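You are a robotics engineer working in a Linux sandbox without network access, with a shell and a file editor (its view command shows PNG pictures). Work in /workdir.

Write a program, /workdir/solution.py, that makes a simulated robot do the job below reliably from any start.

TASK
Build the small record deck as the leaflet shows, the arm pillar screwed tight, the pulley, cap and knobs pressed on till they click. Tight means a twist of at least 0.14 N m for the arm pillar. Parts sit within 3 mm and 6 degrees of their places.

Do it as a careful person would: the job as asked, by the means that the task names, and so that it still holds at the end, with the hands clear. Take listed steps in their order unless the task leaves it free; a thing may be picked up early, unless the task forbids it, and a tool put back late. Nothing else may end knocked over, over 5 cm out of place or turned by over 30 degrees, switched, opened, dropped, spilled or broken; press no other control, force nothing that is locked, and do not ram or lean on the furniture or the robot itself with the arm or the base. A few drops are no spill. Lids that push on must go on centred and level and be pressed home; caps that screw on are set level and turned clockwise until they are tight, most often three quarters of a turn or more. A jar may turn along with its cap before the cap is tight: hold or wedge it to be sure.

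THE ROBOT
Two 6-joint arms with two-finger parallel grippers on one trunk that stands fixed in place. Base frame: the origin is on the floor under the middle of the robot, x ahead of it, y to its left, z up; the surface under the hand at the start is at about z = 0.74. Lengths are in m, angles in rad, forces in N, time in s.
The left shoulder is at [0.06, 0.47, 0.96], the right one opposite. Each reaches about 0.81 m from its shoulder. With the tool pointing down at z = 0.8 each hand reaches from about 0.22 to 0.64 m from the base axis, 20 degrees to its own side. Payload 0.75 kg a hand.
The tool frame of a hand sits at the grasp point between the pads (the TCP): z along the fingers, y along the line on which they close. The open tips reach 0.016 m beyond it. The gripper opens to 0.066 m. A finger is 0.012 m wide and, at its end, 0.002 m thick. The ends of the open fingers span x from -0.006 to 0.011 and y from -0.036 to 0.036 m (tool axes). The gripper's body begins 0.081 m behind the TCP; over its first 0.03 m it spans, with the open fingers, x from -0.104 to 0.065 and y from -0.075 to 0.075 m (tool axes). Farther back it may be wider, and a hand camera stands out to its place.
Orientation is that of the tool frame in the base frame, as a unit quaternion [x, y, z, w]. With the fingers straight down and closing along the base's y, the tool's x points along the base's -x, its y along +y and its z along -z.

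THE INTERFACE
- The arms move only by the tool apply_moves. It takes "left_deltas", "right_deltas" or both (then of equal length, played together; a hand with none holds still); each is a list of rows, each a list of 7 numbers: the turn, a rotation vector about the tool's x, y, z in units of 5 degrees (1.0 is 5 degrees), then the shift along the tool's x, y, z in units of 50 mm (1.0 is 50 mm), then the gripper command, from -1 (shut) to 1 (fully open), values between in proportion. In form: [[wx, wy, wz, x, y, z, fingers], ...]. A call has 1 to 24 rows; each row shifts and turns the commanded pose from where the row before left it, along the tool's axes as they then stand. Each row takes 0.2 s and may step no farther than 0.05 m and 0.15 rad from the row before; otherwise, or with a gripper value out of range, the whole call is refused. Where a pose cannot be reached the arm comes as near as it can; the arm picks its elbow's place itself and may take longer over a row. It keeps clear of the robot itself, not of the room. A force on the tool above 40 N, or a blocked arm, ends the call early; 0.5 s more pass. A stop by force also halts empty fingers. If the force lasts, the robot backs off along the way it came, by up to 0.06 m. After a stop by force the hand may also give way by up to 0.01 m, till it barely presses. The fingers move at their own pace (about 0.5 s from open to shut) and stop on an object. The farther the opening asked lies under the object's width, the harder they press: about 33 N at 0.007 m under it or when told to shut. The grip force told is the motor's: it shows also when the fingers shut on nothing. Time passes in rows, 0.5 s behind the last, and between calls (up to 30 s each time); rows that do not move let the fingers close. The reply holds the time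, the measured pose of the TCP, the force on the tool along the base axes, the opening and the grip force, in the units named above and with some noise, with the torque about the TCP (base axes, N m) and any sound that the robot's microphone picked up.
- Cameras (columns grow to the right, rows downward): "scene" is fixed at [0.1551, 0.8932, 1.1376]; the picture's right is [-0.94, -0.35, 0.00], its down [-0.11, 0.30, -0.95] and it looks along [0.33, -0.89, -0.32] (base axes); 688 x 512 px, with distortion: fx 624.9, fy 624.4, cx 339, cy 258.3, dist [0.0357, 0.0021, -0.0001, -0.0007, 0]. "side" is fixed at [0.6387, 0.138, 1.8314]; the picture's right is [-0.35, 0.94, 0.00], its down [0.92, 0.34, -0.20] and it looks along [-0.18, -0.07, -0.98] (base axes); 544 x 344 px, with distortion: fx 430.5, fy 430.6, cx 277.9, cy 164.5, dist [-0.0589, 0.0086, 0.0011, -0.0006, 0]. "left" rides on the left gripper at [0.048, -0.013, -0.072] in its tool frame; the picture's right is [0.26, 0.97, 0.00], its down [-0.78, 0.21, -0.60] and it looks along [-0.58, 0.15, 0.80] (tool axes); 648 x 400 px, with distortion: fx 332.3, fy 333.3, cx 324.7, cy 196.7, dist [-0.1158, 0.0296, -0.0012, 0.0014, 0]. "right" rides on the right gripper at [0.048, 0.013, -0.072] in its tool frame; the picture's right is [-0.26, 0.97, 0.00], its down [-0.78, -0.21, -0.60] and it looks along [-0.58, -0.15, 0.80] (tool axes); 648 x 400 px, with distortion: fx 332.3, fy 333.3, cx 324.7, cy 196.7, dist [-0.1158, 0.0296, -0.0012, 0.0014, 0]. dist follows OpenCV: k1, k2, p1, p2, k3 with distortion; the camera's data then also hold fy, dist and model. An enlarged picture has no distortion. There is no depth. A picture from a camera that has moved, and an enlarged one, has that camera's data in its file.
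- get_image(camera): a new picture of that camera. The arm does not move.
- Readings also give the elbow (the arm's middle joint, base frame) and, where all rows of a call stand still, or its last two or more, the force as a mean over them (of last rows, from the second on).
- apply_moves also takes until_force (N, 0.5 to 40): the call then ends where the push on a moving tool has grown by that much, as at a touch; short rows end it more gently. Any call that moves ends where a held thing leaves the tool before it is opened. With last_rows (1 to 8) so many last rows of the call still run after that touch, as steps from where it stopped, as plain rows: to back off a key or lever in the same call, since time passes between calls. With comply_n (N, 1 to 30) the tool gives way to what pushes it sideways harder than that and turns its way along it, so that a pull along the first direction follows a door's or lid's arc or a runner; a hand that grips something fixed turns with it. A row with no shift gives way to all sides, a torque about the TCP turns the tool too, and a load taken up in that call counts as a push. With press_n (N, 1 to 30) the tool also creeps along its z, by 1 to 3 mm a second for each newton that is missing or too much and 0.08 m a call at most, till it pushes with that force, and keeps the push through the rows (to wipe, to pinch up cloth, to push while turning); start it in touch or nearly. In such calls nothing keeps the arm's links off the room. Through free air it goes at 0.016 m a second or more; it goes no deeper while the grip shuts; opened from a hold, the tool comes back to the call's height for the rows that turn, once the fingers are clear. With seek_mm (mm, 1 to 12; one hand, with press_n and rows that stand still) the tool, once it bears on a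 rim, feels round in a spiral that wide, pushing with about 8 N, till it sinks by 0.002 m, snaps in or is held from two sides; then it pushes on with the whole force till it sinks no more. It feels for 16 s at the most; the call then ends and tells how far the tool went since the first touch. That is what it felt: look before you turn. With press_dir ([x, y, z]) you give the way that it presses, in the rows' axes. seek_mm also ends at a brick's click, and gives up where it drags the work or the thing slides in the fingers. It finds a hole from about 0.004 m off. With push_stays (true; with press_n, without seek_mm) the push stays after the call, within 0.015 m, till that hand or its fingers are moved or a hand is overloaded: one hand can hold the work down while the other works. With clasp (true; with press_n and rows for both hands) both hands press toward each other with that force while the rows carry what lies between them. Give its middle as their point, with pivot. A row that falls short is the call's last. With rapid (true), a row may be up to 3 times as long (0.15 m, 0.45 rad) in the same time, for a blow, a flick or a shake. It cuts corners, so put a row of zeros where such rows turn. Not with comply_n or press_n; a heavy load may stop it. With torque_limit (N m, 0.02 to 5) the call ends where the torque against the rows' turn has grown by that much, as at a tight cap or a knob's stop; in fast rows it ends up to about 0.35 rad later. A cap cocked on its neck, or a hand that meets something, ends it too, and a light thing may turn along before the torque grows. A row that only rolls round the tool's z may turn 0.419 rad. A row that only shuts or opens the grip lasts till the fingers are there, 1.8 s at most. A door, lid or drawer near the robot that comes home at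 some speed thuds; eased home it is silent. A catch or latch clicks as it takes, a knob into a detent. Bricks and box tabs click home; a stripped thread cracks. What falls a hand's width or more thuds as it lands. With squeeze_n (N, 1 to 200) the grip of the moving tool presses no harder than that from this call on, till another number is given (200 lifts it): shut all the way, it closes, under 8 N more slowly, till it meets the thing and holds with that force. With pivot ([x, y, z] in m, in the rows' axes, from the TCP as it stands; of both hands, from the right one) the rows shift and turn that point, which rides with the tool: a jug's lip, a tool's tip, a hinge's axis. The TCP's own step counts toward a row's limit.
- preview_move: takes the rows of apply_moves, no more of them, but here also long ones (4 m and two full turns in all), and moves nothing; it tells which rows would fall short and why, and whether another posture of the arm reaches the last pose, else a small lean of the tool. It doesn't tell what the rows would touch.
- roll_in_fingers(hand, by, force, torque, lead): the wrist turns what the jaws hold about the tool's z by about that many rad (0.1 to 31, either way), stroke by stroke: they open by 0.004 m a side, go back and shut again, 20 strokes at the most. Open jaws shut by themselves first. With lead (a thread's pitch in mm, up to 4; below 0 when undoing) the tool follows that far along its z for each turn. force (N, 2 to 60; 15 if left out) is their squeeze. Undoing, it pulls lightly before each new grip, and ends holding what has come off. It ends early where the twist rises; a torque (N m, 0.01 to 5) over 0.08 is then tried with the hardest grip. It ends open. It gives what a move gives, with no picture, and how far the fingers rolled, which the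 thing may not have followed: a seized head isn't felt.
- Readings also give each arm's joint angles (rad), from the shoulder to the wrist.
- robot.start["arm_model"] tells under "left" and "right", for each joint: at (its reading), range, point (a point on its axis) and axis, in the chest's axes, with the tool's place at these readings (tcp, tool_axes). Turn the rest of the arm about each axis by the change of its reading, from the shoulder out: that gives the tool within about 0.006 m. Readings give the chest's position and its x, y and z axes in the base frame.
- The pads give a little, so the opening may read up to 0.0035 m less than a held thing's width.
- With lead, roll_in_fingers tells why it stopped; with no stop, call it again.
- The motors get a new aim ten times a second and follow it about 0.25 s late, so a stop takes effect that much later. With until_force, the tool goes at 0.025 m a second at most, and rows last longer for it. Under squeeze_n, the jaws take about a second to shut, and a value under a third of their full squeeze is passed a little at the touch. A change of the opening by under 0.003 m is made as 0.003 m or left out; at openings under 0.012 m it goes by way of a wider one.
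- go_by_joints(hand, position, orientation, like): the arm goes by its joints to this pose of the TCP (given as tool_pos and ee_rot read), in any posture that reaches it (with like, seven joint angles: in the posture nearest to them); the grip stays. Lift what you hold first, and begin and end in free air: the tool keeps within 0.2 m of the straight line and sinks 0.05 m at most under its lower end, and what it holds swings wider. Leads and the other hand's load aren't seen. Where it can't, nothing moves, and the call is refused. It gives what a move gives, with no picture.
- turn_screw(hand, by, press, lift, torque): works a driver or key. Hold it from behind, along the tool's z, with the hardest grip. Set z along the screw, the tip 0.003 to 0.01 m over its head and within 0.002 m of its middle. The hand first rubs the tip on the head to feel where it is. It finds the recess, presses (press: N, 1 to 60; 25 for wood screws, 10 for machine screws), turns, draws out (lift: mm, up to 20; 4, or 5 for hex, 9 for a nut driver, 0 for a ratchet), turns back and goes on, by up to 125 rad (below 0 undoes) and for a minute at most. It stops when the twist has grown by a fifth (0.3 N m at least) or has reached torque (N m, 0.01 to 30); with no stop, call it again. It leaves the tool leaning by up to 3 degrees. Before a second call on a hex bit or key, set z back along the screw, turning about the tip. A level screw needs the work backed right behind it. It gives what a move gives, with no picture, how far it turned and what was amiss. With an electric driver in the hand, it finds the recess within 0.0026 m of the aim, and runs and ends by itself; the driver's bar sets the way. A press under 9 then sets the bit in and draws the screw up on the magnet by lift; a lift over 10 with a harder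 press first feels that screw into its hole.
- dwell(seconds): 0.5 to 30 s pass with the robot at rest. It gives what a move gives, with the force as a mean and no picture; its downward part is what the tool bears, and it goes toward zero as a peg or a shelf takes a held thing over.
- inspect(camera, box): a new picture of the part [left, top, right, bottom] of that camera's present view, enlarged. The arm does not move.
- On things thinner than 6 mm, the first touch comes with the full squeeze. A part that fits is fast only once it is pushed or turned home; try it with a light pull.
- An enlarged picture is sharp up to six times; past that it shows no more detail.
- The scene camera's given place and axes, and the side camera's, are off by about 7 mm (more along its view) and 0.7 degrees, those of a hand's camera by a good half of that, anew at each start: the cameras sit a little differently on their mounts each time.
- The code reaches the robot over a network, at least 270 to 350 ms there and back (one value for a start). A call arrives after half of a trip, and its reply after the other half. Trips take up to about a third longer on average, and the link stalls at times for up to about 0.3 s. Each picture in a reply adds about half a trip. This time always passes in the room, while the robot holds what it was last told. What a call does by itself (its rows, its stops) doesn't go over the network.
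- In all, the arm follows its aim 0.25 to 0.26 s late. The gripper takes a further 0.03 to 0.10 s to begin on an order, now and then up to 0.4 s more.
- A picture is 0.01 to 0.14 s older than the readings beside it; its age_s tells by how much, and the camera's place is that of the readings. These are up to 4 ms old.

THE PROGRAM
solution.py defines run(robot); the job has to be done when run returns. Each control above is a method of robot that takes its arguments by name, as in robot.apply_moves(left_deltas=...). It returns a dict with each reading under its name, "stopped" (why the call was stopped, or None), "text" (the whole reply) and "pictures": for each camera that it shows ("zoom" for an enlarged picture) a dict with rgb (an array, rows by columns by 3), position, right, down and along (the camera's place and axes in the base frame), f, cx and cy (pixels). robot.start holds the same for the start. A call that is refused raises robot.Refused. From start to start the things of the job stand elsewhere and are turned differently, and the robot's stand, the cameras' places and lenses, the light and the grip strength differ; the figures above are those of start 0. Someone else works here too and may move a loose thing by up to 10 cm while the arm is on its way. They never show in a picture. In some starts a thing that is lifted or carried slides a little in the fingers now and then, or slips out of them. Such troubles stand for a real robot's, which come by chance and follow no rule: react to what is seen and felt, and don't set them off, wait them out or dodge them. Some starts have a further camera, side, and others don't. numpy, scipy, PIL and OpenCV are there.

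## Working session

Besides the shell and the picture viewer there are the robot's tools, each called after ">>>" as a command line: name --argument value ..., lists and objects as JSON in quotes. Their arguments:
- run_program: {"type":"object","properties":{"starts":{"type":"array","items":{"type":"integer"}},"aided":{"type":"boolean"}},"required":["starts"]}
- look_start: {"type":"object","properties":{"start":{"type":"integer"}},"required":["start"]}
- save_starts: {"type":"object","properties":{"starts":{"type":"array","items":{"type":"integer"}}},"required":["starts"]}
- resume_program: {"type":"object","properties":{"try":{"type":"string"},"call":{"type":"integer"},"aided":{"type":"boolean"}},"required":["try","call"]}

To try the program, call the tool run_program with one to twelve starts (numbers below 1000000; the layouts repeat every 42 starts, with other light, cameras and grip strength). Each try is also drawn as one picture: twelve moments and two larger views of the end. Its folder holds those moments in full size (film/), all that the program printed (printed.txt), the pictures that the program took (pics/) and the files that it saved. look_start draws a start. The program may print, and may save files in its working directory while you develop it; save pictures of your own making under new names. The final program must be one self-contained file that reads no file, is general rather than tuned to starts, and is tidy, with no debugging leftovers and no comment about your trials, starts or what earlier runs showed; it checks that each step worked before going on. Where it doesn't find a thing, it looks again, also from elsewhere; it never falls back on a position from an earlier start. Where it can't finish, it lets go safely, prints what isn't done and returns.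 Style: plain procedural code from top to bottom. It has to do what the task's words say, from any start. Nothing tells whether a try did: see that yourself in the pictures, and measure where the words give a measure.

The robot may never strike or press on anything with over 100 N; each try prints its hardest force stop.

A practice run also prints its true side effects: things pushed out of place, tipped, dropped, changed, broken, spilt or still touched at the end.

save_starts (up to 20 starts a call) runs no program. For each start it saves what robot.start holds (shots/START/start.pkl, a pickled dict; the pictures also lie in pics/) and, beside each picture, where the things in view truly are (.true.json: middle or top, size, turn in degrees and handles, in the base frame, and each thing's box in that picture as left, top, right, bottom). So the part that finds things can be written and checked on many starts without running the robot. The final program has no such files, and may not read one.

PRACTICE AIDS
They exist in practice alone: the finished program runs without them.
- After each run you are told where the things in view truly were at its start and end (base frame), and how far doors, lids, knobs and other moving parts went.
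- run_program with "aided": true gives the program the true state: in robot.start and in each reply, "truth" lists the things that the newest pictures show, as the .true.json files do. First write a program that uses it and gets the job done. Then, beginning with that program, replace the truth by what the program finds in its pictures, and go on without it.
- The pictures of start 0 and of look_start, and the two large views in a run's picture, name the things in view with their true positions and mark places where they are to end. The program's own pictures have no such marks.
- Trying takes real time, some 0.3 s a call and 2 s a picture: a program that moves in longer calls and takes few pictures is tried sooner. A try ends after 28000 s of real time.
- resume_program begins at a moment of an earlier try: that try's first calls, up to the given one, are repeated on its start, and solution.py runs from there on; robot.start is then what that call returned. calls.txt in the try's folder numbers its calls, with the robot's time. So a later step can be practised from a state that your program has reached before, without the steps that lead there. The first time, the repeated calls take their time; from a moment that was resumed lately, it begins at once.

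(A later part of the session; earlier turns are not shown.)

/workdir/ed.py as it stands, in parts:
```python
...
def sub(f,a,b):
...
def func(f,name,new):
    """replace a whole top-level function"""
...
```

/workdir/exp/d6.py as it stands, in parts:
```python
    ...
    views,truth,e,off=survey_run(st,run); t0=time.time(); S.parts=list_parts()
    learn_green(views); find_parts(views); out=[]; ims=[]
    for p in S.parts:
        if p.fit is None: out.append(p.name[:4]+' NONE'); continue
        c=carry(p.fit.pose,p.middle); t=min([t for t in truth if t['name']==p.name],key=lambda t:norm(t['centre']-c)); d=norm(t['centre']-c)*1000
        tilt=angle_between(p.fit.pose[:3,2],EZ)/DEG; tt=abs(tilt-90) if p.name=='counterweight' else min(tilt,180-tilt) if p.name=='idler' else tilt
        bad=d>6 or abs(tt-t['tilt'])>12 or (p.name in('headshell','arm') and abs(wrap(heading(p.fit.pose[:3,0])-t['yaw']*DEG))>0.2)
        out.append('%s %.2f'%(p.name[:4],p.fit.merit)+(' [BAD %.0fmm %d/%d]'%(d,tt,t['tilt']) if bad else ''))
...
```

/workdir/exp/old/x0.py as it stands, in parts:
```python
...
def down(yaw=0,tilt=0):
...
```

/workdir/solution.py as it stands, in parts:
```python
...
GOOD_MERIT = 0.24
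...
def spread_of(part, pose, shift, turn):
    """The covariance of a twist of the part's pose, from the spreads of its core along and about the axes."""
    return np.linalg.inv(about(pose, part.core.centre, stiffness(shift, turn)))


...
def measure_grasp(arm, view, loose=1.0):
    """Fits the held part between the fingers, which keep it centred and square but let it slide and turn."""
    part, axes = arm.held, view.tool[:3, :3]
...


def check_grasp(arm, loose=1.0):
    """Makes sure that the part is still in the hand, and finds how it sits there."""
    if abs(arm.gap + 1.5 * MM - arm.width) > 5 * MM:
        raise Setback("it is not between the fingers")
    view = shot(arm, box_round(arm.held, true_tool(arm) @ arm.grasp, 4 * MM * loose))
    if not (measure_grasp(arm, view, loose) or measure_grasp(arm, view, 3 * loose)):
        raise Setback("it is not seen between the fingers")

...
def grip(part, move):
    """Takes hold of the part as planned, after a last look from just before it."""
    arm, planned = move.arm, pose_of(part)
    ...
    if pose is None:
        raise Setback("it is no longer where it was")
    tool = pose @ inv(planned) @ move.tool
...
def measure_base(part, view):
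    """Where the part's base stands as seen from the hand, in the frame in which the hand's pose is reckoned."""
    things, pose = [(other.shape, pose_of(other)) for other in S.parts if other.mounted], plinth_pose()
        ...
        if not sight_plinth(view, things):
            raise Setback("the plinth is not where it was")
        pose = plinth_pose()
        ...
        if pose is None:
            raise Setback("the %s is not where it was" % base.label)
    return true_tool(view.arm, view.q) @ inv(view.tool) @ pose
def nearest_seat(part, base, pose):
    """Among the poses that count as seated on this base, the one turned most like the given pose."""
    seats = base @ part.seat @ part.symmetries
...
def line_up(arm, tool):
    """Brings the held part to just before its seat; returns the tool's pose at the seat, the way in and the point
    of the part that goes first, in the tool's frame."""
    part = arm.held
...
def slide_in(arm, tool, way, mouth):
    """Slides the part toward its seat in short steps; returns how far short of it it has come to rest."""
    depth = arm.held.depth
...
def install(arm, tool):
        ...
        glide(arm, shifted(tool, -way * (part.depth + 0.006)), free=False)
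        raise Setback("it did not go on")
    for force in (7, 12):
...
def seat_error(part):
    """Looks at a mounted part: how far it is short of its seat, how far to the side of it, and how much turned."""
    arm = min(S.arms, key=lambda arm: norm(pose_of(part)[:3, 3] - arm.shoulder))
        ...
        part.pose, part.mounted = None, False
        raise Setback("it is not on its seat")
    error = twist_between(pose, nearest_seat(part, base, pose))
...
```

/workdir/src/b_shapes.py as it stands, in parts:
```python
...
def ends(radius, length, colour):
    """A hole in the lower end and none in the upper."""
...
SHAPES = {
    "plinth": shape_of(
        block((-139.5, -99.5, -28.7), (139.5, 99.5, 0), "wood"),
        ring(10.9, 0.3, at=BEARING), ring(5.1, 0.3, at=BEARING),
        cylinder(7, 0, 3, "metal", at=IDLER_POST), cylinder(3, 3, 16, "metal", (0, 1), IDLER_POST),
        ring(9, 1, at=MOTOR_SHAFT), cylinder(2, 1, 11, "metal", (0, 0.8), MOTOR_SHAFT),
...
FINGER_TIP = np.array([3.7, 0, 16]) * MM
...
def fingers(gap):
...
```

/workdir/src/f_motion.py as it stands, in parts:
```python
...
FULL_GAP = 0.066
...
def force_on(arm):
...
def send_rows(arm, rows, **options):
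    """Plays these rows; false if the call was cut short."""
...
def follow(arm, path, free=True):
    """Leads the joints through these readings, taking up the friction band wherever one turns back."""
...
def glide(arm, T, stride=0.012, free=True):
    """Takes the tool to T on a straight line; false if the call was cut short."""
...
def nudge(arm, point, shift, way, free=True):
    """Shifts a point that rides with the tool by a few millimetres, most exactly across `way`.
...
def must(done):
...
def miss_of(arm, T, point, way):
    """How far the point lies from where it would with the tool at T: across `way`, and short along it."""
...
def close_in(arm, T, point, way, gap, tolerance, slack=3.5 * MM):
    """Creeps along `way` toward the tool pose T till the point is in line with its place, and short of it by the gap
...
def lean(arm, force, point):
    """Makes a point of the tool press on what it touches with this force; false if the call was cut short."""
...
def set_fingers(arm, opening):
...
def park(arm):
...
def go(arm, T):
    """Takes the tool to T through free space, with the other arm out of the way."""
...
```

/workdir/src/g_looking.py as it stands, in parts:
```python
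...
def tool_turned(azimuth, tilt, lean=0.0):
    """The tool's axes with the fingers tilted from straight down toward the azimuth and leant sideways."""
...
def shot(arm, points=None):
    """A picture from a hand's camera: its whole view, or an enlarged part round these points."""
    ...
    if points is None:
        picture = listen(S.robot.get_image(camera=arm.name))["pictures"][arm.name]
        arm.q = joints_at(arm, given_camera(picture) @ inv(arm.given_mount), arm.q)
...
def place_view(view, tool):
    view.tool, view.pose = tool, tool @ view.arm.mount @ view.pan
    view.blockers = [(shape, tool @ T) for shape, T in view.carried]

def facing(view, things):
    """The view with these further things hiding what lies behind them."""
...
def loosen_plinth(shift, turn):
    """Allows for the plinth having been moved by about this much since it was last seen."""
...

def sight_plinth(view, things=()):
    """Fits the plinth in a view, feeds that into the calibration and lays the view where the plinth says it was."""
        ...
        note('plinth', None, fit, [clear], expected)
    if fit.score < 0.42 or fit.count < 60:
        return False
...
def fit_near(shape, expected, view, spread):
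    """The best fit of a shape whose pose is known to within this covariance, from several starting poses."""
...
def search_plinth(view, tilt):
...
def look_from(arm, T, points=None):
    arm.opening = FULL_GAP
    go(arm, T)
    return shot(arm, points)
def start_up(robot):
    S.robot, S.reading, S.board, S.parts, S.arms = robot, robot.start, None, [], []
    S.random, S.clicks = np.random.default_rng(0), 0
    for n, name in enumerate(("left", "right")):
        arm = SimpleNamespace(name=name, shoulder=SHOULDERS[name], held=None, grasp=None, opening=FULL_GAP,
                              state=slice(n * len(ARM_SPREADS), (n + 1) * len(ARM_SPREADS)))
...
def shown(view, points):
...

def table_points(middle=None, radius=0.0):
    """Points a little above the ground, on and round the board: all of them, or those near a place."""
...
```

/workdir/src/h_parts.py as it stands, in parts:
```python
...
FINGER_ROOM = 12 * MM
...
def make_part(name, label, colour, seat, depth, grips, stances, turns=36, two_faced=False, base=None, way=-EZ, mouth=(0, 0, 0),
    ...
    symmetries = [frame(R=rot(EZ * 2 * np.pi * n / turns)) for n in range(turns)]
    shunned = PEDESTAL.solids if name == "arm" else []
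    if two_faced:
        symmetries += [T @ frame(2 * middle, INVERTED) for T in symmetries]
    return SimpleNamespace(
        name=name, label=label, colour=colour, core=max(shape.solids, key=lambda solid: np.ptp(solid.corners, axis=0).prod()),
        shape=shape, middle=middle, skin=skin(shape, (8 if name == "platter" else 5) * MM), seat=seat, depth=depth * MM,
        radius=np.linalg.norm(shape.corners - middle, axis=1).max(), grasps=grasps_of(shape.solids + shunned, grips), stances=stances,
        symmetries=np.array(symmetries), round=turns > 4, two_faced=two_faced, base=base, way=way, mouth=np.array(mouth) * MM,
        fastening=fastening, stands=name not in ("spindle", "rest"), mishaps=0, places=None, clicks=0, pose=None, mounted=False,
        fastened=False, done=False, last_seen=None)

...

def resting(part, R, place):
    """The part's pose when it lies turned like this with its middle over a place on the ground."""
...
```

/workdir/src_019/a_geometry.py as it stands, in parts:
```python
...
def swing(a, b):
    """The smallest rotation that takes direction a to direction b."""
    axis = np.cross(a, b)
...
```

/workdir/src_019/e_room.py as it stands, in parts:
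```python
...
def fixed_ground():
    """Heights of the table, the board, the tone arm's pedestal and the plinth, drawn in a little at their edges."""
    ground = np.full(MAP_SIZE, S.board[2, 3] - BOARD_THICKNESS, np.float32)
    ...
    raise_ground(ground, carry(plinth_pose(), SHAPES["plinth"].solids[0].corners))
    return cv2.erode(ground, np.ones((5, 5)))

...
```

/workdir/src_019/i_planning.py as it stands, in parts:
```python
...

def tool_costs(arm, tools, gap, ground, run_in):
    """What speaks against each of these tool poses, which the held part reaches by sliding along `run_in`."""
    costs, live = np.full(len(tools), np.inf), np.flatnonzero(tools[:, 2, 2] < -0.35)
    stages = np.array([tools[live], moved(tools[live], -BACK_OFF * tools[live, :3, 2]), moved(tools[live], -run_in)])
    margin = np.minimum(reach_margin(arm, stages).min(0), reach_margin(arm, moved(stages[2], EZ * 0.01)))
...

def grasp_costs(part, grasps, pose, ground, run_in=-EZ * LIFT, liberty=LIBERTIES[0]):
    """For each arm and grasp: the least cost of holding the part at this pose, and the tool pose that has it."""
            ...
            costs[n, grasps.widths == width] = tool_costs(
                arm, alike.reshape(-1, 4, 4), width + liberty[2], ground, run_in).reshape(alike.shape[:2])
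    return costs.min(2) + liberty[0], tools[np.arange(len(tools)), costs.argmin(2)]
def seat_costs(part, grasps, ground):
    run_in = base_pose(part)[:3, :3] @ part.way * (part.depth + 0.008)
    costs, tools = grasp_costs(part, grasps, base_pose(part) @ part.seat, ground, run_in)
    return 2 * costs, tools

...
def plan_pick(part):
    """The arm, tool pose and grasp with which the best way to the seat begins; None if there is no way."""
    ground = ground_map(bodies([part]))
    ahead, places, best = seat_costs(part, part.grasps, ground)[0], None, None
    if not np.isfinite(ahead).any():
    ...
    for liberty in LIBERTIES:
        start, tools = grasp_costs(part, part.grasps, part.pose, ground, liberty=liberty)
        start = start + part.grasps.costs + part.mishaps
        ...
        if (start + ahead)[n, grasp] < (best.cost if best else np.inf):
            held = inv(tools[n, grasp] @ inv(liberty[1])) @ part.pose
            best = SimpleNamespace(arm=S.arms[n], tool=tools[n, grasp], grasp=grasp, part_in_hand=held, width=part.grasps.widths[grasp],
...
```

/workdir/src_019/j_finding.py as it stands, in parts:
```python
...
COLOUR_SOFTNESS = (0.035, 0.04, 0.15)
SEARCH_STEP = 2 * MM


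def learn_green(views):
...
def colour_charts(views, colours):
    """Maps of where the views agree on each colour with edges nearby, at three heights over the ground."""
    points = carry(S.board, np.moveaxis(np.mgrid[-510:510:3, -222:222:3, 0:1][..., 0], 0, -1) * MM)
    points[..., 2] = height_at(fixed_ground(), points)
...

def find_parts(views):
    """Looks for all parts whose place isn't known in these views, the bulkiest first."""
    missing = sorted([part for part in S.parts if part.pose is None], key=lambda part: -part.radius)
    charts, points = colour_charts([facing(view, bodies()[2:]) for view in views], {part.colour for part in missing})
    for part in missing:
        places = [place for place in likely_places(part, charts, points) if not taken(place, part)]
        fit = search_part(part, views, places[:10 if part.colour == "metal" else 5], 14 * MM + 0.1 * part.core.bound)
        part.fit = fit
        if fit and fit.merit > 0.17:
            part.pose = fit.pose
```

View /workdir/tmp/a.png

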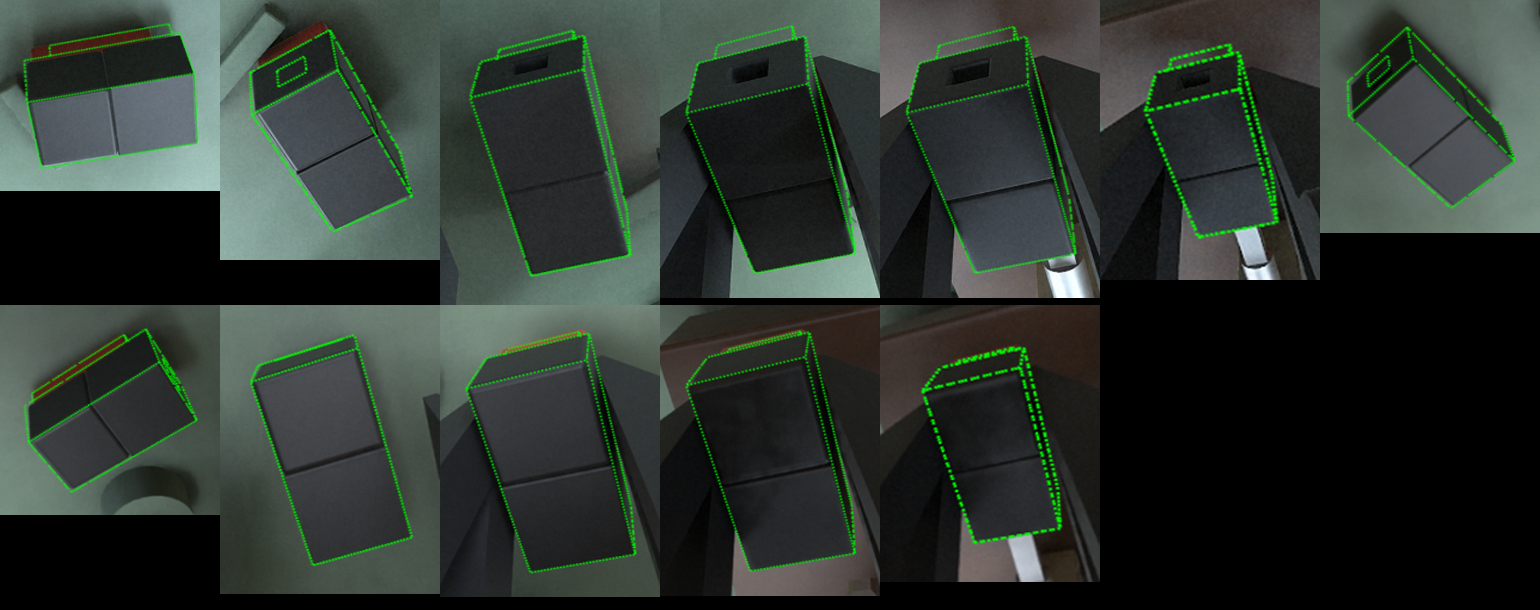

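```bash
cd /workdir; cat > src/k_handling.py <<'E'


# ---------------------------------------------------------------- measuring a part from near

END_FOR_END = frame(R=rot(EZ * np.pi))


def box_round(part, pose, margin):
    return (carry(pose, part.shape.corners)[:, None] + margin * np.r_[np.eye(3), -np.eye(3)]).reshape(-1, 3)


def spread_of(part, pose, shift, turn):
    """The covariance of a twist of the part's pose, from the spreads of its core along and about the axes."""
    return np.linalg.inv(about(pose, part.core.centre, stiffness(shift, turn)))


def nearest_free_arm(place):
    return min(S.arms, key=lambda arm: norm(place - arm.shoulder) + (arm.held is not None))


def cartridge_evidence(part, pose, view):
    """Red (above 0) or no red where only this way round of the headshell would show its cartridge, in square mm."""
    cartridge, eye = part.shape.solids[1:], carry(inv(pose), view.pose[:3, 3])
    points = skin(SimpleNamespace(solids=cartridge), 0.5 * MM)
    points = points[~hidden(part.shape.solids, points, eye) & shown(view, carry(pose, points)) & ~hidden(
        cartridge, carry(END_FOR_END, 1.5 * points - 0.5 * eye), carry(END_FOR_END, eye), -0.4 * MM)]
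    if not len(points):
        return 0.0
    pixels, depth = project(view, carry(pose, points))
    cell = 0.7 * MM * view.f / depth.mean()
    tints = np.log((sample(view.levels[0], np.unique(np.round(pixels / cell), axis=0) * cell) + 6) / (view.arm.green + 6))
    return 0.5 * np.clip((tints[:, 0] - tints[:, 1] - 0.33) / 0.2, -1, 1).sum()


def settle_direction(part, arm, views):
    """The headshell's ends look alike but for the cartridge under one of them, so it is also seen from low down."""
    place, ground = carry(part.pose, part.middle), ground_map(bodies())
    side_on = wrap(2 * (heading(part.pose[:3, 0]) - heading(place - arm.shoulder))) / 2
    evidence = 0.0
    for turn in (side_on, side_on - 0.7 * np.sign(side_on), -side_on):
        T = viewpoint(arm, ground, place, 0.15, turn, 0.95)
        views += [] if T is None else [look_from(arm, T, box_round(part, part.pose, 0.008))]
        while views:
            view = facing(views.pop(), bodies([part])[2:])
            pose = fit_near(part.shape, part.pose, view, spread_of(part, part.pose, 1.5 * MM, 0.02)).pose
            evidence += cartridge_evidence(part, pose, view) - cartridge_evidence(part, pose @ END_FOR_END, view)
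            note('direction', part, None, [view], evidence)
        if abs(evidence) > 12:
            break
    part.pose = part.pose @ END_FOR_END if evidence < 0 else part.pose


def examine(part):
    """Looks at a loose part from near and from two sides and fits it afresh; returns the merit of that fit."""
    place, ground, views = carry(part.pose, part.middle), ground_map(bodies()), []
    arm = nearest_free_arm(place)
    for turn in (-0.7, 0.7):
        T = viewpoint(arm, ground, place, 0.14 + part.radius, turn + S.random.uniform(-0.25, 0.25), 0.55)
        views += [] if T is None else [look_from(arm, T, box_round(part, part.pose, 0.015))]
    fit = search_part(part, views, [carry(part.pose, part.core.centre) - EZ * 0.012], 10 * MM)
    note('examine', part, fit, views)
    if fit is None or fit.merit < FAIR_MERIT:
        return 0.0
    part.pose = fit.pose
    if part.name == "headshell":
        settle_direction(part, arm, views)
    return fit.merit


def measure(part, expected, view, spread):
    """The part's fit in this view, near the expected pose."""
    fit = fit_near(part.shape, expected, view, spread)
    fit.merit = judge(part, fit.pose, [view])
    note('measure', part, fit, [view], expected)
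    return fit


def measure_grasp(arm, view, spans):
    """Fits the held part between the fingers, which keep it centred and square but let it slide and turn."""
    part, expected, turned = arm.held, view.tool @ arm.grasp, np.kron(np.eye(2), view.tool[:3, :3])
    spread = turned @ np.diag(np.r_[np.array([2, 0.4, 2]) * MM, np.array([1.2, 5, 1.2]) * DEG] ** 2) @ turned.T
    if part.name == "arm":
        spread[3:, 3:] += np.outer(expected[:3, 2], expected[:3, 2]) * (7 * DEG) ** 2
    spread = np.linalg.inv(about(expected, carry(inv(arm.grasp), PAD_POINTS[1]), np.linalg.inv(spread)))
    bare = SimpleNamespace(**{**vars(view), "blockers": view.blockers[:1]})
    fits = [(measure(part, expected, bare, spread * span ** 2), span) for span in spans]
    fit = max(fits, key=lambda pair: pair[0].score - 0.02 * pair[1])[0]
    if fit.merit > FAIR_MERIT:
        arm.grasp = inv(view.tool) @ fit.pose
    return fit.merit > FAIR_MERIT


def holding(arm):
    return abs(arm.gap + 1.5 * MM - arm.width) < 5 * MM


def check_grasp(arm):
    """Makes sure that the part is still in the hand, and finds how it sits there."""
    if not holding(arm):
        raise Setback("it is not between the fingers")
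    if not measure_grasp(arm, shot(arm, box_round(arm.held, true_tool(arm) @ arm.grasp, 6 * MM)), (1, 3)):
        raise Setback("it is not seen between the fingers")


# ---------------------------------------------------------------- picking up and putting down

def backed(T, distance):
    return shifted(T, -distance * T[:3, 2])


def grip(part, move):
    """Takes hold of the part as planned, after a last look from just before it."""
    arm, planned = move.arm, pose_of(part)
    arm.opening = min(FULL_GAP, move.width + move.room)
    go(arm, backed(move.tool, BACK_OFF))
    view = facing(shot(arm, box_round(part, planned, 8 * MM)), bodies([part])[2:])
    fit = measure(part, planned, view, spread_of(part, planned, np.array([2.5, 2.5, 1.2]) * MM, 0.03))
    if fit.merit < FAIR_MERIT:
        raise Setback("it is no longer where it was")
    tool = fit.pose @ inv(planned) @ move.tool
    must(glide(arm, backed(tool, 0.017)))
    close_in(arm, tool, PAD_POINTS[1], tool[:3, 2], 0.013, 0.2 * move.room)
    must(glide(arm, backed(tool, 0.002), stride=0.008))
    close_in(arm, tool, PAD_POINTS[1], tool[:3, 2], -0.3 * MM, 1.2 * MM, 2 * MM)
    middle = carry(inv(true_tool(arm)) @ fit.pose @ inv(move.part_in_hand), PAD_POINTS[1])
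    set_fingers(arm, 0)
    arm.held, arm.width = part, move.width
    arm.grasp = shifted(move.part_in_hand, (middle - PAD_POINTS[1]) * (1, 0, 1))
    note('closed', part, None, [], np.r_[arm.gap, middle - PAD_POINTS[1]] * 1000)
    if not holding(arm):
        raise Setback("the fingers have missed it")


def pick_up(part, move):
    """Lifts a loose part, or draws a mounted one off its seat."""
    arm, way_out = move.arm, -run_in(part) if part.mounted else EZ * 0.025
    grip(part, move)
    goal = shifted(true_tool(arm), way_out)
    for share in (0.6, 0):
        must(glide(arm, shifted(goal, -share * way_out), stride=0.006, free=False))
        if miss_of(arm, goal, np.zeros(3), unit(way_out))[1] > share * norm(way_out) + 7 * MM and force_on(arm) @ unit(way_out) < -9:
            let_go(arm)
            raise Setback("it does not come away")
    part.pose, part.mounted, part.fastened = None, False, False
    check_grasp(arm)


def let_go(arm):
    """Eases off, opens the fingers and draws them back."""
    lean(arm, np.zeros(3), np.zeros(3))
    tool = true_tool(arm)
    set_fingers(arm, arm.width + FINGER_ROOM)
    arm.held = None
    distances = [d for d in np.linspace(0, BACK_OFF, 8) if d == 0 or within_reach(arm, backed(tool, d), -0.05)]
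    glide(arm, backed(tool, distances[-1]), stride=0.008, free=False)


def put_down(arm, tool):
    part, pose = arm.held, tool @ arm.grasp
    go(arm, shifted(tool, EZ * 0.025))
    check_grasp(arm)
    tool = pose @ inv(arm.grasp)
    must(glide(arm, shifted(tool, EZ * 0.003), stride=0.008))
    for _ in range(3):
        short = miss_of(arm, tool, np.zeros(3), -EZ)[1]
        if short < -1.5 * MM or force_on(arm)[2] > 5.5:
            break
        must(nudge(arm, np.zeros(3), -EZ * (short + 2 * MM), -EZ, free=False))
    part.pose = shifted(true_tool(arm) @ arm.grasp, -EZ * miss_of(arm, tool, np.zeros(3), -EZ)[1])
    note('down', part, None, [], np.r_[(true_tool(arm)[:3, 3] - tool[:3, 3]) * 1000, force_on(arm)])
    let_go(arm)


def put_aside(arm):
    """Lowers the held part onto a free spot by feel, however it sits in the fingers."""
    part, ground, now = arm.held, ground_map(bodies()), true_tool(arm)
    points = np.r_[carry(arm.grasp, part.skin), hand_points(arm.gap)[0]]
    options = []
    for spot in free_spots(part, ground):
        turns = [(0, rot(EZ * turn) @ now[:3, :3]) for turn in np.arange(0, 2 * np.pi, 15 * DEG)]
        turns += [(1.5, tool_turned(heading(spot - arm.shoulder), tilt)) for tilt in GRASP_TILTS[:9]]
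        tools = np.array([frame(spot + EZ * (0.012 - (points @ R[2]).min()), R) for _, R in turns])
        costs = tool_costs(arm, tools, arm.gap + FINGER_ROOM, ground, -EZ * 0.01) + [cost for cost, _ in turns]
        options.append((costs.min(), tools[costs.argmin()], spot))
    _, tool, spot = min(options, key=lambda option: option[0])
    go(arm, tool)
    for _ in range(12):
        if force_on(arm)[2] > 6 or carry(true_tool(arm), FINGER_SKIN)[:, 2].min() < spot[2] + 2 * MM:
            break
        must(nudge(arm, np.zeros(3), -EZ * 3.5 * MM, -EZ, free=False))
    part.last_seen = spot
    let_go(arm)


# ---------------------------------------------------------------- mounting

def mounted_things():
    return [(part.shape, pose_of(part)) for part in S.parts if part.mounted]


def find_plinth():
    """Sights the plinth from two sides: where it was, else farther round, else wherever the scene camera shows it."""
    before = S.calibration.copy(), S.doubt.copy()
    for shift, turn, anew in ((0.002, 0.01, None), (0.012, 0.05, None), (0.012, 0.04, 0), (0.012, 0.04, np.pi)):
        S.calibration, S.doubt = before[0].copy(), before[1].copy()
        if anew is not None:
            for arm in S.arms:
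                park(arm)
            coarse = search_plinth(make_view(S.robot.get_image(camera="scene")["pictures"]["scene"]), 0.012).pose
            old = S.calibration[PLINTH_STATE]
            S.calibration[PLINTH_STATE] = *coarse[:2, 3], old[2], old[3] + wrap(2 * (heading(coarse[:3, 0]) - old[3])) / 2 + anew
        loosen_plinth(shift, turn)
        arm = nearest_free_arm(plinth_pose()[:3, 3])
        poses = [viewpoint(arm, ground_map(bodies()), plinth_pose()[:3, 3], 0.27, side, 0.5) for side in (-0.7, 0.7)]
        if all(sight_plinth(look_from(arm, T), mounted_things(), 0.5) for T in poses if T is not None):
            S.plinth_sure = True
            return
    S.calibration, S.doubt = before
    loosen_plinth(0, 0)
    raise Setback("the plinth cannot be found")


def measure_base(part, view):
    """Where the part's base stands as seen from the hand, in the frame in which the hand's pose is reckoned."""
    if len(visible_edges(SHAPES["plinth"], plinth_pose(), facing(view, mounted_things()), 4)[0]) > 70:
        if not sight_plinth(view, mounted_things()) and not S.plinth_sure:
            raise Setback("the plinth is not where it was")
    pose = base_pose(part)
    if part.base:
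        base = part_named(part.base)
        fit = measure(base, pose, facing(view, bodies([base])[2:]),
                      spread_of(base, pose, np.array([0.6, 0.6, 0.4]) * MM, np.array([0.4, 0.4, 1.8]) * DEG))
        if fit.merit < FAIR_MERIT and part.level:
            raise Setback("the %s is not where it was" % base.label)
        pose = fit.pose if fit.merit > FAIR_MERIT else pose
    return true_tool(view.arm, view.q) @ inv(view.tool) @ pose


def nearest_seat(part, base, pose):
    """Among the poses that count as seated on this base, the one turned most like the given pose."""
    seats = base @ part.seat @ part.symmetries
    seat = seats[(seats[:, :3, :3] * pose[:3, :3]).sum((1, 2)).argmax()]
    return seat @ frame(R=rot(EZ * rotvec(seat[:3, :3].T @ pose[:3, :3]) * part.round))


def line_up(arm, tool):
    """Brings the held part to just before its seat; returns the tool's pose at the seat, the way in and the point
    of the part that goes first, in the tool's frame."""
    part = arm.held
    go(arm, shifted(tool, EZ * 0.01 - run_in(part)))
    check_grasp(arm)
    for last in (False, True):
        view = shot(arm)
        base = measure_base(part, view)
        if last and not measure_grasp(arm, view, (0.4, 2)):
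            check_grasp(arm)
        tool, way = nearest_seat(part, base, true_tool(arm) @ arm.grasp) @ inv(arm.grasp), base[:3, :3] @ part.way
        if not last or norm(twist_between(true_tool(arm), tool)[3:]) > 2 * DEG:
            must(glide(arm, shifted(tool, EZ * 0.002 * part.level - run_in(part)), stride=0.006))
    mouths = np.array([part.mouth, 2 * part.middle - part.mouth][:1 + part.two_faced])
    return tool, way, carry(arm.grasp, mouths[(carry(tool @ arm.grasp, mouths) @ way).argmax()])


def slide_in(arm, tool, way, mouth):
    """Slides the part toward its seat in short steps; returns how far short of it it has come to rest."""
    depth = arm.held.depth
    close_in(arm, tool, mouth, way, depth + 1.5 * MM, 0.7 * MM)
    aim, short = depth + 1 * MM, miss_of(arm, tool, mouth, way)[1]
    while aim > -3 * MM and short - aim < (3.5 if arm.held.level and short > depth - 4 * MM else 5) * MM:
        aim = max(min(aim, short) - (3.5 if short > depth - 4 * MM else 6) * MM, -3 * MM)
        across = miss_of(arm, tool, mouth, way)[0]
        must(nudge(arm, mouth, across * (0.8 if short > depth - 2 * MM else 0.3) + way * (short - aim), way, free=False))
        across, short = miss_of(arm, tool, mouth, way)
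        note('slide', arm.held, None, [], np.r_[np.r_[aim, short, across] * 1000, force_on(arm)])
    return short


def feel_in(arm, tool, way, mouth):
    """Feels round for the hole; returns how far short of its seat the part is then."""
    depth = arm.held.depth
    if not arm.held.level:
        send_rows(arm, np.zeros((4, 6)), press_n=9, seek_mm=4, press_dir=[float(v) for v in way @ true_tool(arm)[:3, :3]])
        across, short = miss_of(arm, tool, mouth, way)
        note('seek', arm.held, None, [], (np.r_[short, across] * 1000, force_on(arm), S.reading["stopped"]))
        return short if norm(across) < 6 * MM else depth
    # A steady level push would shove the plinth along, so the places round the reckoned one are tried one by one.
    for angle in np.array([0, 180, 60, 240, 120, 300]) * DEG:
        must(lean(arm, np.zeros(3), mouth))
        must(nudge(arm, mouth, -way * 3 * MM, way, free=False))
        short = slide_in(arm, shifted(tool, rot(way * angle) @ EZ * 1.5 * MM), way, mouth)
        if short < depth - 4 * MM:
            break
    return short


def install(arm, tool):
    part = arm.held
    tool, way, mouth = line_up(arm, tool)
    S.plinth_sure = False
    short = slide_in(arm, tool, way, mouth)
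    if short > part.depth - 4 * MM:
        short = feel_in(arm, tool, way, mouth)
    loosen_plinth(*((1 * MM, 0.4 * DEG) if part.level else (0.5 * MM, 0.15 * DEG)))
    if short > part.depth - 4 * MM:
        glide(arm, shifted(true_tool(arm), -way * 0.012), free=False)
        raise Setback("it did not go on")
    for force in (7, 10) if part.level else (7, 12):
        if short > (2.5 if part.fastening else 1.2) * MM and part.fastening != "screw":
            must(lean(arm, way * force, mouth))
            across, short = miss_of(arm, tool, mouth, way)
            note('lean', part, None, [], np.r_[np.r_[short, across] * 1000, force_on(arm)])
    part.pose = inv(plinth_pose()) @ nearest_seat(part, base_pose(part), true_tool(arm) @ arm.grasp)
    part.mounted = True
    let_go(arm)


def seat_error(part):
    """Looks at a mounted part: how far it is short of its seat, how far to the side of it, and how much turned."""
    arm, fits = nearest_free_arm(pose_of(part)[:3, 3]), []
    for span, side, slope in ((1, 0, 0.9), (3, 0.9, 0.75), (3, -0.9, 0.75)):
        T = viewpoint(arm, ground_map(bodies()), carry(pose_of(part), part.middle), 0.13 + part.radius,
                      side + S.random.uniform(-0.5, 0.5), slope)
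        if T is None or (fits and fits[-1].merit > GOOD_MERIT):
            continue
        base = measure_base(part, look_from(arm, T))
        seat, way = nearest_seat(part, base, pose_of(part)), base[:3, :3] @ part.way
        view = facing(shot(arm, box_round(part, seat, 8 * MM)), bodies([part])[2:])
        spread = spread_of(part, seat, 0.6 * MM * span, np.array([1.5, 1.5, 3]) * DEG * span)
        spread[:3, :3] += np.outer(way, way) * (4 * MM) ** 2
        fits.append(measure(part, seat, view, spread))
        fits[-1].on_base = inv(base) @ fits[-1].pose
    fit = max(fits, key=lambda fit: fit.merit, default=None)
    if fit is None or fit.merit < FAIR_MERIT:
        part.last_seen, part.pose, part.mounted = pose_of(part)[:3, 3], None, False
        raise Setback("it is not on its seat")
    part.pose = inv(plinth_pose()) @ base_pose(part) @ fit.on_base
    seat = nearest_seat(part, np.eye(4), fit.on_base)
    miss = carry(seat, part.core.centre) - carry(fit.on_base, part.core.centre)
    note('seated', part, None, [], fit.on_base[:3, 3] * 1000)
    return miss @ part.way, norm(np.cross(miss, part.way)), norm(twist_between(fit.on_base, seat)[3:])
E
cat > src/l_fastening.py <<'E'


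# ---------------------------------------------------------------- pressing and screwing

PRESSING_FORCES = (10, 15, 19, 23, 27, 27)
THREAD_PITCH = 1.25 * MM
TIGHT_TWIST = 0.17  # N m above that of free turning: the twist asked for, and a margin for the noise of the reading.


def plan_press(part):
    """The arm and the tool pose for pressing on the middle of the part's top, and the point of the tips that does it."""
    top, ground = carry(pose_of(part), part.middle) + EZ * part.middle[2], ground_map(bodies([part]))
    ways, options = [(turn, tilt) for tilt in GRASP_TILTS[:10] for turn in np.arange(-0.9, 1, 0.3)], []
    for arm in S.arms:
        turns = [tool_turned(heading(top - arm.shoulder) + turn, tilt) for turn, tilt in ways]
        tips = [FINGER_TIP - EX * np.clip(30 * R[2, 0], -5, 5) * MM for R in turns]
        tools = np.array([frame(top - R @ tip, R) for R, tip in zip(turns, tips)])
        costs = tool_costs(arm, moved(tools, -EZ * 2 * MM), 0, ground, -EZ * 0.02) + [abs(turn) * tilt for turn, tilt in ways]
        options.append((costs.min(), arm, tools[costs.argmin()], tips[costs.argmin()]))
    cost, arm, tool, tip = min(options, key=lambda option: option[0])
    if not np.isfinite(cost):
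        raise Setback("it cannot be reached for pressing")
    return arm, tool, tip


def touch_top(arm, tool, tip):
    """Sets the shut finger tips lightly on the middle of the part's top."""
    go(arm, shifted(tool, EZ * 0.015))
    must(glide(arm, shifted(tool, EZ * 0.006), stride=0.008))
    close_in(arm, tool, tip, -EZ, 1 * MM, 0.8 * MM, 2.5 * MM)
    stalls = 0
    for _ in range(6):
        across, short = miss_of(arm, tool, tip, -EZ)
        must(nudge(arm, tip, 0.6 * across * (short > -0.5 * MM) - EZ * (max(short, 0) + 1.5 * MM), -EZ, free=False))
        stalls += short < 1 * MM and short - miss_of(arm, tool, tip, -EZ)[1] < 0.4 * MM
        note('touch', None, None, [], np.r_[force_on(arm), (carry(true_tool(arm), tip) - carry(tool, tip)) * 1000])
        if stalls > 1 or (short < 1 * MM and force_on(arm)[2] > 3.5):
            return


def rock_home(arm, tip):
    """Presses ever harder till there is a click. A part only clicks while it stands straight, and a slanted hand
    cocks it, so the tips rock it to and fro."""
    start, clicks = carry(true_tool(arm), tip), S.clicks
    outward, aside, way = unit((start - arm.shoulder) * (1, 1, 0)), np.zeros(3), 1
    for force in PRESSING_FORCES:
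        for _ in range(5):
            pressed = lean(arm, aside - EZ * force, tip)
            drift = (carry(true_tool(arm), tip) - start) * (1, 1, 0)
            note('press', None, None, [], np.r_[force, aside @ outward, force_on(arm), np.r_[drift @ outward, np.cross(outward, drift)[2], carry(true_tool(arm), tip)[2] - start[2]] * 1000, [t['tilt'] for t in true_of('pulley')]])
            if not pressed or S.clicks > clicks or norm(drift) > 4.5 * MM or norm(force_on(arm)) > 36:
                return
            aside = aside - 1000 * (drift - outward * (drift @ outward))
            if drift @ outward * way > 0.9 * MM:
                aside, way = aside - outward * way * 7, -way
                break
            aside = aside + outward * way * 3.5


def press_home(part):
    """Presses on the part's top with the shut finger tips; true if it has clicked."""
    arm, tool, tip = plan_press(part)
    arm.opening, clicks = 0, S.clicks
    touch_top(arm, tool, tip)
    rock_home(arm, tip)
    lean(arm, np.zeros(3), tip)
    glide(arm, shifted(true_tool(arm), EZ * 0.015), free=False)
    loosen_plinth(0.7 * MM, 0.25 * DEG)
    S.plinth_sure = False
    return S.clicks > clicks


def plan_stroke(part):
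    """The grasp that lets a hand turn the mounted part farthest clockwise in one stroke."""
    pose, ground, count = pose_of(part), ground_map(bodies([part])), len(part.symmetries)
    pose = frame(pose[:3, 3])
    tools, best = pose @ part.symmetries[::-1] @ part.grasps.poses[:, None], None
    for arm in S.arms:
        costs = tool_costs(arm, tools.reshape(-1, 4, 4), part.grasps.widths[0] + FINGER_ROOM, ground, -EZ * 0.005)
        fine, joints = costs.reshape(-1, count) < 0.45, joints_for(arm, tools)
        linked = fine & np.roll(fine, -1, 1) & (np.abs(np.roll(joints, -1, 1) - joints).max(2) < 0.45)
        runs = np.cumprod([np.roll(linked, -n, 1) for n in range(count // 2)], axis=0).sum(0)
        worth = runs * (1.2 - tools[:, :, 2, 2] - 3 * part.grasps.costs[:, None])
        grasp, first = np.unravel_index(worth.argmax(), worth.shape)
        if runs[grasp, first] > 1 and (best is None or worth.max() > best.worth):
            best = SimpleNamespace(arm=arm, tool=tools[grasp, first], width=part.grasps.widths[0], room=FINGER_ROOM,
                                   part_in_hand=inv(tools[grasp, first]) @ pose, worth=worth.max(),
                                   angle=runs[grasp, first] * 2 * np.pi / count)
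    return best


def turned_about(T, point, angle):
    return frame(point, rot(EZ * angle)) @ frame(-point) @ T


def is_tight(twists):
    """Whether the last readings of the twist lie well enough above those of the free turning before them."""
    rises = np.array(twists) - np.median(twists[:-2] + [0.04] * 3)
    return rises[-1] > TIGHT_TWIST + 0.05 or (len(rises) > 1 and rises[-2:].mean() > TIGHT_TWIST)


def screw_tight(part, short):
    """Turns the part clockwise, stroke by stroke, till the twist says that it is tight; false if it never does."""
    move = plan_stroke(part)
    if move is None:
        raise Setback("there is no room to turn it")
    note('stroke', part, None, [], (move.arm.name, move.angle / DEG, angle_between(move.tool[:3, 2], -EZ) / DEG))
    grip(part, move)
    arm, twists, S.plinth_sure = move.arm, [], False
    first = true_tool(arm)
    angles = np.linspace(0, move.angle, 3 * int(np.ceil(move.angle / 0.8)) + 1)
    poses = [turned_about(first, (first @ arm.grasp)[:3, 3], -angle) for angle in angles]
    forth, back = (np.array([reading_for(arm, shifted(T, EZ * rise)) for T in poses]) for rise in (-1.5 * MM, 1.5 * MM))
    for stroke in range(int(2 * np.pi * (max(short, 0) / THREAD_PITCH + 1.5) / move.angle) + 1):
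        if stroke:
            set_fingers(arm, move.width + FINGER_ROOM)
            must(follow(arm, back[::-1]))
            set_fingers(arm, 0)
        if not holding(arm):
            raise Setback("the fingers have missed it")
        for piece_of_turn in forth[1:].reshape(-1, 3, 6):
            must(follow(arm, piece_of_turn, free=False))
            twists.append(S.reading[arm.name + "_moment"][2])
            if is_tight(twists):
                break
        note('turn', part, None, [], (twists[-len(forth) // 3 + 1:], [(t['centre'], t['yaw']) for t in true_of('pillar')]))
        if is_tight(twists):
            break
    let_go(arm)
    loosen_plinth(1 * MM, 0.4 * DEG)
    return is_tight(twists)
E
rm src/l_screwing.py
cat > src/m_job.py <<'E'


# ---------------------------------------------------------------- the job

TRIES = 10


def locate(part):
    """Makes sure where a loose part lies; if it has gone, looks round its last place and then everywhere."""
    doubtful = []
    for radius, margin in ((0, 0), (0.13, 0.06), (0.25, 0.06), (np.inf, 0.06), (np.inf, 0.2)):
        if radius == np.inf:
            for other in S.parts:
                other.pose = other.pose if other.mounted else None
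        if radius == np.inf or (radius and part.last_seen is not None):
            points = table_points(margin)
            if radius < np.inf:
                points = points[np.linalg.norm((points - part.last_seen)[:, :2], axis=1) < radius]
            find_parts(survey(points))
        if part.pose is not None:
            place = carry(part.pose, part.core.centre)
            part.last_seen = place if part.last_seen is None or not radius else part.last_seen
            merit = examine(part)
            if merit > GOOD_MERIT:
                part.last_seen, part.not_at = place, []
                return
            doubtful += [(merit, part.pose)] if merit else []
            part.pose, part.not_at = None, part.not_at + [place] * (radius > 0)
    part.not_at = []
    if not doubtful:
        raise Setback("it cannot be found")
    part.pose = max(doubtful, key=lambda pair: pair[0])[1]


def fetch(part):
    move = plan_pick(part)
    if move is None:
        raise Setback("no hand can bring it to its place")
    note('plan', part, None, [], (move.arm.name, round(angle_between(move.tool[:3, 2], -EZ) / DEG), round(move.own_cost, 2), round(move.cost, 2)))
    part.places, part.clicks, part.move = move.places, S.clicks, move
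    pick_up(part, move)


def finish(part):
    """Looks how a mounted part sits, and fastens it, takes it off again or counts it as done."""
    short, aside, turned = seat_error(part)
    note('error', part, None, [], np.array([short * 1000, aside * 1000, turned / DEG]))
    part.fastened |= part.fastening == "click" and S.clicks > part.clicks and short < 1 * MM
    loose = part.fastening and not part.fastened
    if loose and aside < 2.5 * MM and turned < 9 * DEG and short < part.depth - 3 * MM and part.efforts < 5:
        part.efforts += 1
        part.fastened = press_home(part) if part.fastening == "click" else screw_tight(part, short)
    elif abs(short) < 1.8 * MM and aside < 2 * MM and turned < 4.5 * DEG:
        part.pose, part.done = inv(plinth_pose()) @ nearest_seat(part, base_pose(part), pose_of(part)), True
    elif part.doubts < 1 or part.fastened:
        part.doubts, part.fastened = part.doubts + 1, False
    else:
        part.doubts = 0
        fetch(part)
        raise Setback("it did not sit right")


def advance(part):
    """Takes the next step toward having the part in its place."""
    holder = next((arm for arm in S.arms if arm.held is part), None)
    if holder:
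        goal = plan_place(holder, part.places) if holder.mishaps < 3 else None
        if goal is None:
            put_aside(holder)
        else:
            (install if goal[1] else put_down)(holder, goal[0])
        holder.mishaps = 0
    elif part.mounted:
        finish(part)
    else:
        locate(part)
        fetch(part)


def recover(part):
    """After a setback: lets go of what isn't carried, and makes sure of the plinth if it may have been moved."""
    if part.move:
        part.mishaps[S.arms.index(part.move.arm), part.move.grasp] += 0.1
    for arm in S.arms:
        if arm.held and (arm.held.pose is not None or not holding(arm)):
            part.last_seen = true_tool(arm)[:3, 3]
            let_go(arm)
        arm.mishaps = arm.mishaps + 1 if arm.held else 0
    if not S.plinth_sure or part.mounted or any(arm.held for arm in S.arms):
        find_plinth()


def mount(part):
    """Works on the part till it is done or too much has gone wrong."""
    setbacks = 0
    for _ in range(6 * TRIES):
        try:
            if setbacks > part.setbacks:
                part.setbacks = setbacks
                recover(part)
            advance(part)
        except (Setback, S.robot.Refused) as reason:
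            print("%s: %s" % (part.label, reason))
            note('SETBACK', part, None, [], reason)
            setbacks += 1
        if part.done or setbacks > TRIES:
            break
E
cat > /tmp/e2.py <<'E'
from ed import *
sub('h','''mishaps=0, places=None, clicks=0, pose=None, mounted=False,
        fastened=False, done=False, last_seen=None)''','''level=way[2] == 0,
        pose=None, mounted=False, fastened=False, done=False, last_seen=None, not_at=[], places=None, move=None,
        mishaps=np.zeros((2, len(grasps.poses))), clicks=0, efforts=0, doubts=0, setbacks=0)''')
sub('h','grasps=grasps_of(shape.solids + shunned, grips)','grasps=grasps')
sub('h','''    shunned = PEDESTAL.solids if name == "arm" else []
    if two_faced:
        symmetries += [T @ frame(2 * middle, INVERTED) for T in symmetries]
''','''    if two_faced:
        symmetries += [T @ frame(2 * middle, INVERTED) for T in symmetries]
    grasps = grasps_of(shape.solids + (PEDESTAL.solids if name == "arm" else []), grips)
''')
sub('h','''def resting(''','''def run_in(part):
    """The straight move that takes the part from clear of its seat into it."""
    return base_pose(part)[:3, :3] @ part.way * (part.depth + 0.008)


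def resting(''')
sub('i','''    run_in = base_pose(part)[:3, :3] @ part.way * (part.depth + 0.008)
    costs, tools = grasp_costs(part, grasps, base_pose(part) @ part.seat, ground, run_in)
''','''    costs, tools = grasp_costs(part, grasps, base_pose(part) @ part.seat, ground, run_in(part))
''')
s=open('src/i_planning.py').read()
s=s.replace('gap, ground, run_in):','gap, ground, approach):').replace('sliding along `run_in`','the move `approach`').replace('moved(tools[live], -run_in)','moved(tools[live], -approach)').replace('ground, run_in=-EZ * LIFT,','ground, approach=-EZ * LIFT,').replace('width + liberty[2], ground, run_in)','width + liberty[2], ground, approach)')
open('src/i_planning.py','w').write(s)
sub('i','''        start, tools = grasp_costs(part, part.grasps, part.pose, ground, liberty=liberty)''','''        start, tools = grasp_costs(part, part.grasps, pose, ground, run_in(part) if part.mounted else -EZ * LIFT, liberty)''')
sub('i','''    ground = ground_map(bodies([part]))
    ahead, places, best''','''    ground, pose = ground_map(bodies([part])), pose_of(part)
    ahead, places, best''')
sub('i','inv(liberty[1])) @ part.pose','inv(liberty[1])) @ pose')
sub('g','def sight_plinth(view, things=()):','def sight_plinth(view, things=(), least=0.42):')
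sub('g','if fit.score < 0.42 or','if fit.score < least or')
sub('g','S.random, S.clicks = np.random.default_rng(0), 0','S.random, S.clicks, S.plinth_sure = np.random.default_rng(0), 0, False')
sub('g','held=None, grasp=None, opening=FULL_GAP,','held=None, grasp=None, mishaps=0, opening=FULL_GAP,')
sub('g','''    arm.opening = FULL_GAP
    go(arm, T)''','''    arm.opening = arm.opening if arm.held else FULL_GAP
    go(arm, T)''')
func('g','table_points','''
def table_points(margin=0.06):
    """Points a little above the ground, on the board and this far beyond its ends."""
    x, y = np.meshgrid(*[np.arange(-half, half + MM, 0.02) for half in (0.39 + margin, 0.17 + margin / 3)])
    points = carry(S.board, np.c_[x.ravel(), y.ravel(), 0 * x.ravel()])
    points[:, 2] = height_at(fixed_ground(), points) + 8 * MM
    return points
''')
sub('e','''the tone arm's pedestal and the plinth, drawn in a little at their edges."""''','''the tone arm's pedestal, the plinth and the platter on it, drawn in at their edges."""''')
sub('e','''    return cv2.erode(ground''','''    for part in S.parts:
        if part.name == "platter" and part.mounted:
            raise_ground(ground, carry(pose_of(part), part.shape.solids[1].corners))
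    return cv2.erode(ground''')
sub('j','SEARCH_STEP = 2 * MM\n','SEARCH_STEP = 2 * MM\nFAIR_MERIT, GOOD_MERIT = 0.24, 0.37\n')
sub('j','np.mgrid[-510:510:3, -222:222:3, 0:1]','np.mgrid[-600:600:3, -240:240:3, 0:1]')
func('j','taken','''
def ruled_out(part, place):
    """Whether another part is known to lie at this place, or a look from near has not shown this one there."""
    others = [(carry(pose_of(other), other.core.centre), 0.85 * other.core.bound) for other in S.parts
              if other is not part and other.pose is not None and not (other.name == "platter" and other.mounted)]
    return any(norm((middle - place)[:2]) < radius for middle, radius in others + [(spot, 0.015) for spot in part.not_at])
''')
func('j','find_parts','''
def find_parts(views):
    """Looks in these views for all parts whose place isn't known: clear fits at likely places count first, then
    clear fits elsewhere, then faint ones."""
    missing = sorted([part for part in S.parts if part.pose is None], key=lambda part: -part.radius)
    charts, points = colour_charts([facing(view, bodies()[2:]) for view in views], {part.colour for part in missing})
    for least, counts in ((GOOD_MERIT, [6]), (GOOD_MERIT, [6, 16, 28]), (0.17, [8])):
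        for part in missing:
            places = [place for place in likely_places(part, charts, points) if not ruled_out(part, place)]
            for first, last in zip([0] + counts, counts):
                if part.pose is None and places[first:last]:
                    fit = search_part(part, views, places[first:last], 14 * MM + 0.1 * part.core.bound)
                    if fit and fit.merit > least:
                        part.pose = fit.pose
                        part.fit = fit
''')
E
python3 /tmp/e2.py; ./mk; sed -i 's/if p.fit is None:/if p.pose is None:/' exp/d6.py; (./py exp/d6.py 2 3 5 6 7 9 > /tmp/a.txt; RUN=019 ./py exp/d6.py 17 >> /tmp/a.txt) & ./py exp/d6.py 10 11 13 14 15 16 > /tmp/b.txt; wait; cat /tmp/a.txt /tmp/b.txt
```

```text
2228 solution.py
2 46s pull 0.71 idle 0.67 spin 0.61 plat 0.60 [BAD 7mm 1/0] rest 0.55 pill 0.62 arm 0.61 cap 0.69 head 0.59 coun 0.57 weig 0.77 knob 0.58 [BAD 6mm 35/36] knob 0.56
3 42s pull 0.65 idle 0.62 spin 0.61 plat 0.73 rest 0.54 pill 0.64 arm 0.53 cap 0.67 head 0.61 coun 0.55 weig 0.51 knob 0.46 knob 0.40
5 49s pull 0.65 idle 0.78 spin 0.66 plat 0.70 rest 0.46 pill 0.57 arm 0.58 cap 0.67 head 0.55 coun 0.58 weig 0.61 knob 0.58 knob 0.48
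6 49s pull 0.58 idle 0.71 spin 0.60 plat 0.68 rest 0.44 pill 0.47 arm 0.49 cap 0.49 head 0.45 coun 0.38 [BAD 6mm 88/0] weig 0.55 knob 0.47 knob 0.46
7 73s pull 0.51 idle 0.72 spin 0.57 plat 0.63 rest 0.49 pill 0.50 arm 0.51 cap 0.61 head 0.49 coun 0.37 weig 0.57 knob 0.36 knob 0.29
9 45s pull 0.47 idle 0.53 spin 0.52 plat 0.70 rest 0.54 pill 0.61 arm 0.56 cap 0.72 head 0.57 coun 0.58 weig 0.67 knob 0.50 knob 0.44
17 50s pull 0.60 idle 0.75 spin 0.51 plat 0.70 rest 0.51 pill 0.62 arm 0.53 cap 0.65 head 0.52 coun 0.60 weig 0.69 knob 0.57 knob 0.51
10 90s pull 0.48 idle 0.73 spin 0.57 plat 0.72 rest 0.45 pill 0.36 arm 0.48 cap 0.38 head 0.41 coun 0.47 weig 0.49 knob 0.37 knob 0.33
11 70s pull 0.61 idle 0.73 spin 0.65 plat 0.72 rest 0.54 pill 0.65 arm 0.58 cap 0.64 head 0.55 coun 0.64 weig 0.75 knob 0.35 knob 0.34
13 42s pull 0.60 idle 0.51 spin 0.43 plat 0.70 rest 0.49 pill 0.54 arm 0.52 cap 0.59 head 0.42 coun 0.42 weig 0.59 knob 0.53 knob 0.41
14 52s pull 0.55 idle 0.70 spin 0.64 plat 0.69 rest 0.46 pill 0.41 arm 0.41 cap 0.54 head 0.53 coun 0.40 weig 0.47 knob 0.43 knob 0.34
15 70s pull 0.58 idle 0.73 spin 0.32 [BAD 643mm 87/0] plat 0.68 rest 0.54 pill 0.53 arm 0.59 cap 0.64 head 0.58 coun 0.55 weig 0.64 knob 0.75 knob 0.46
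16 47s pull 0.68 idle 0.63 spin 0.61 plat 0.73 rest 0.52 pill 0.57 arm 0.53 cap 0.54 head 0.65 coun 0.49 weig 0.65 knob 0.41 knob 0.32
```

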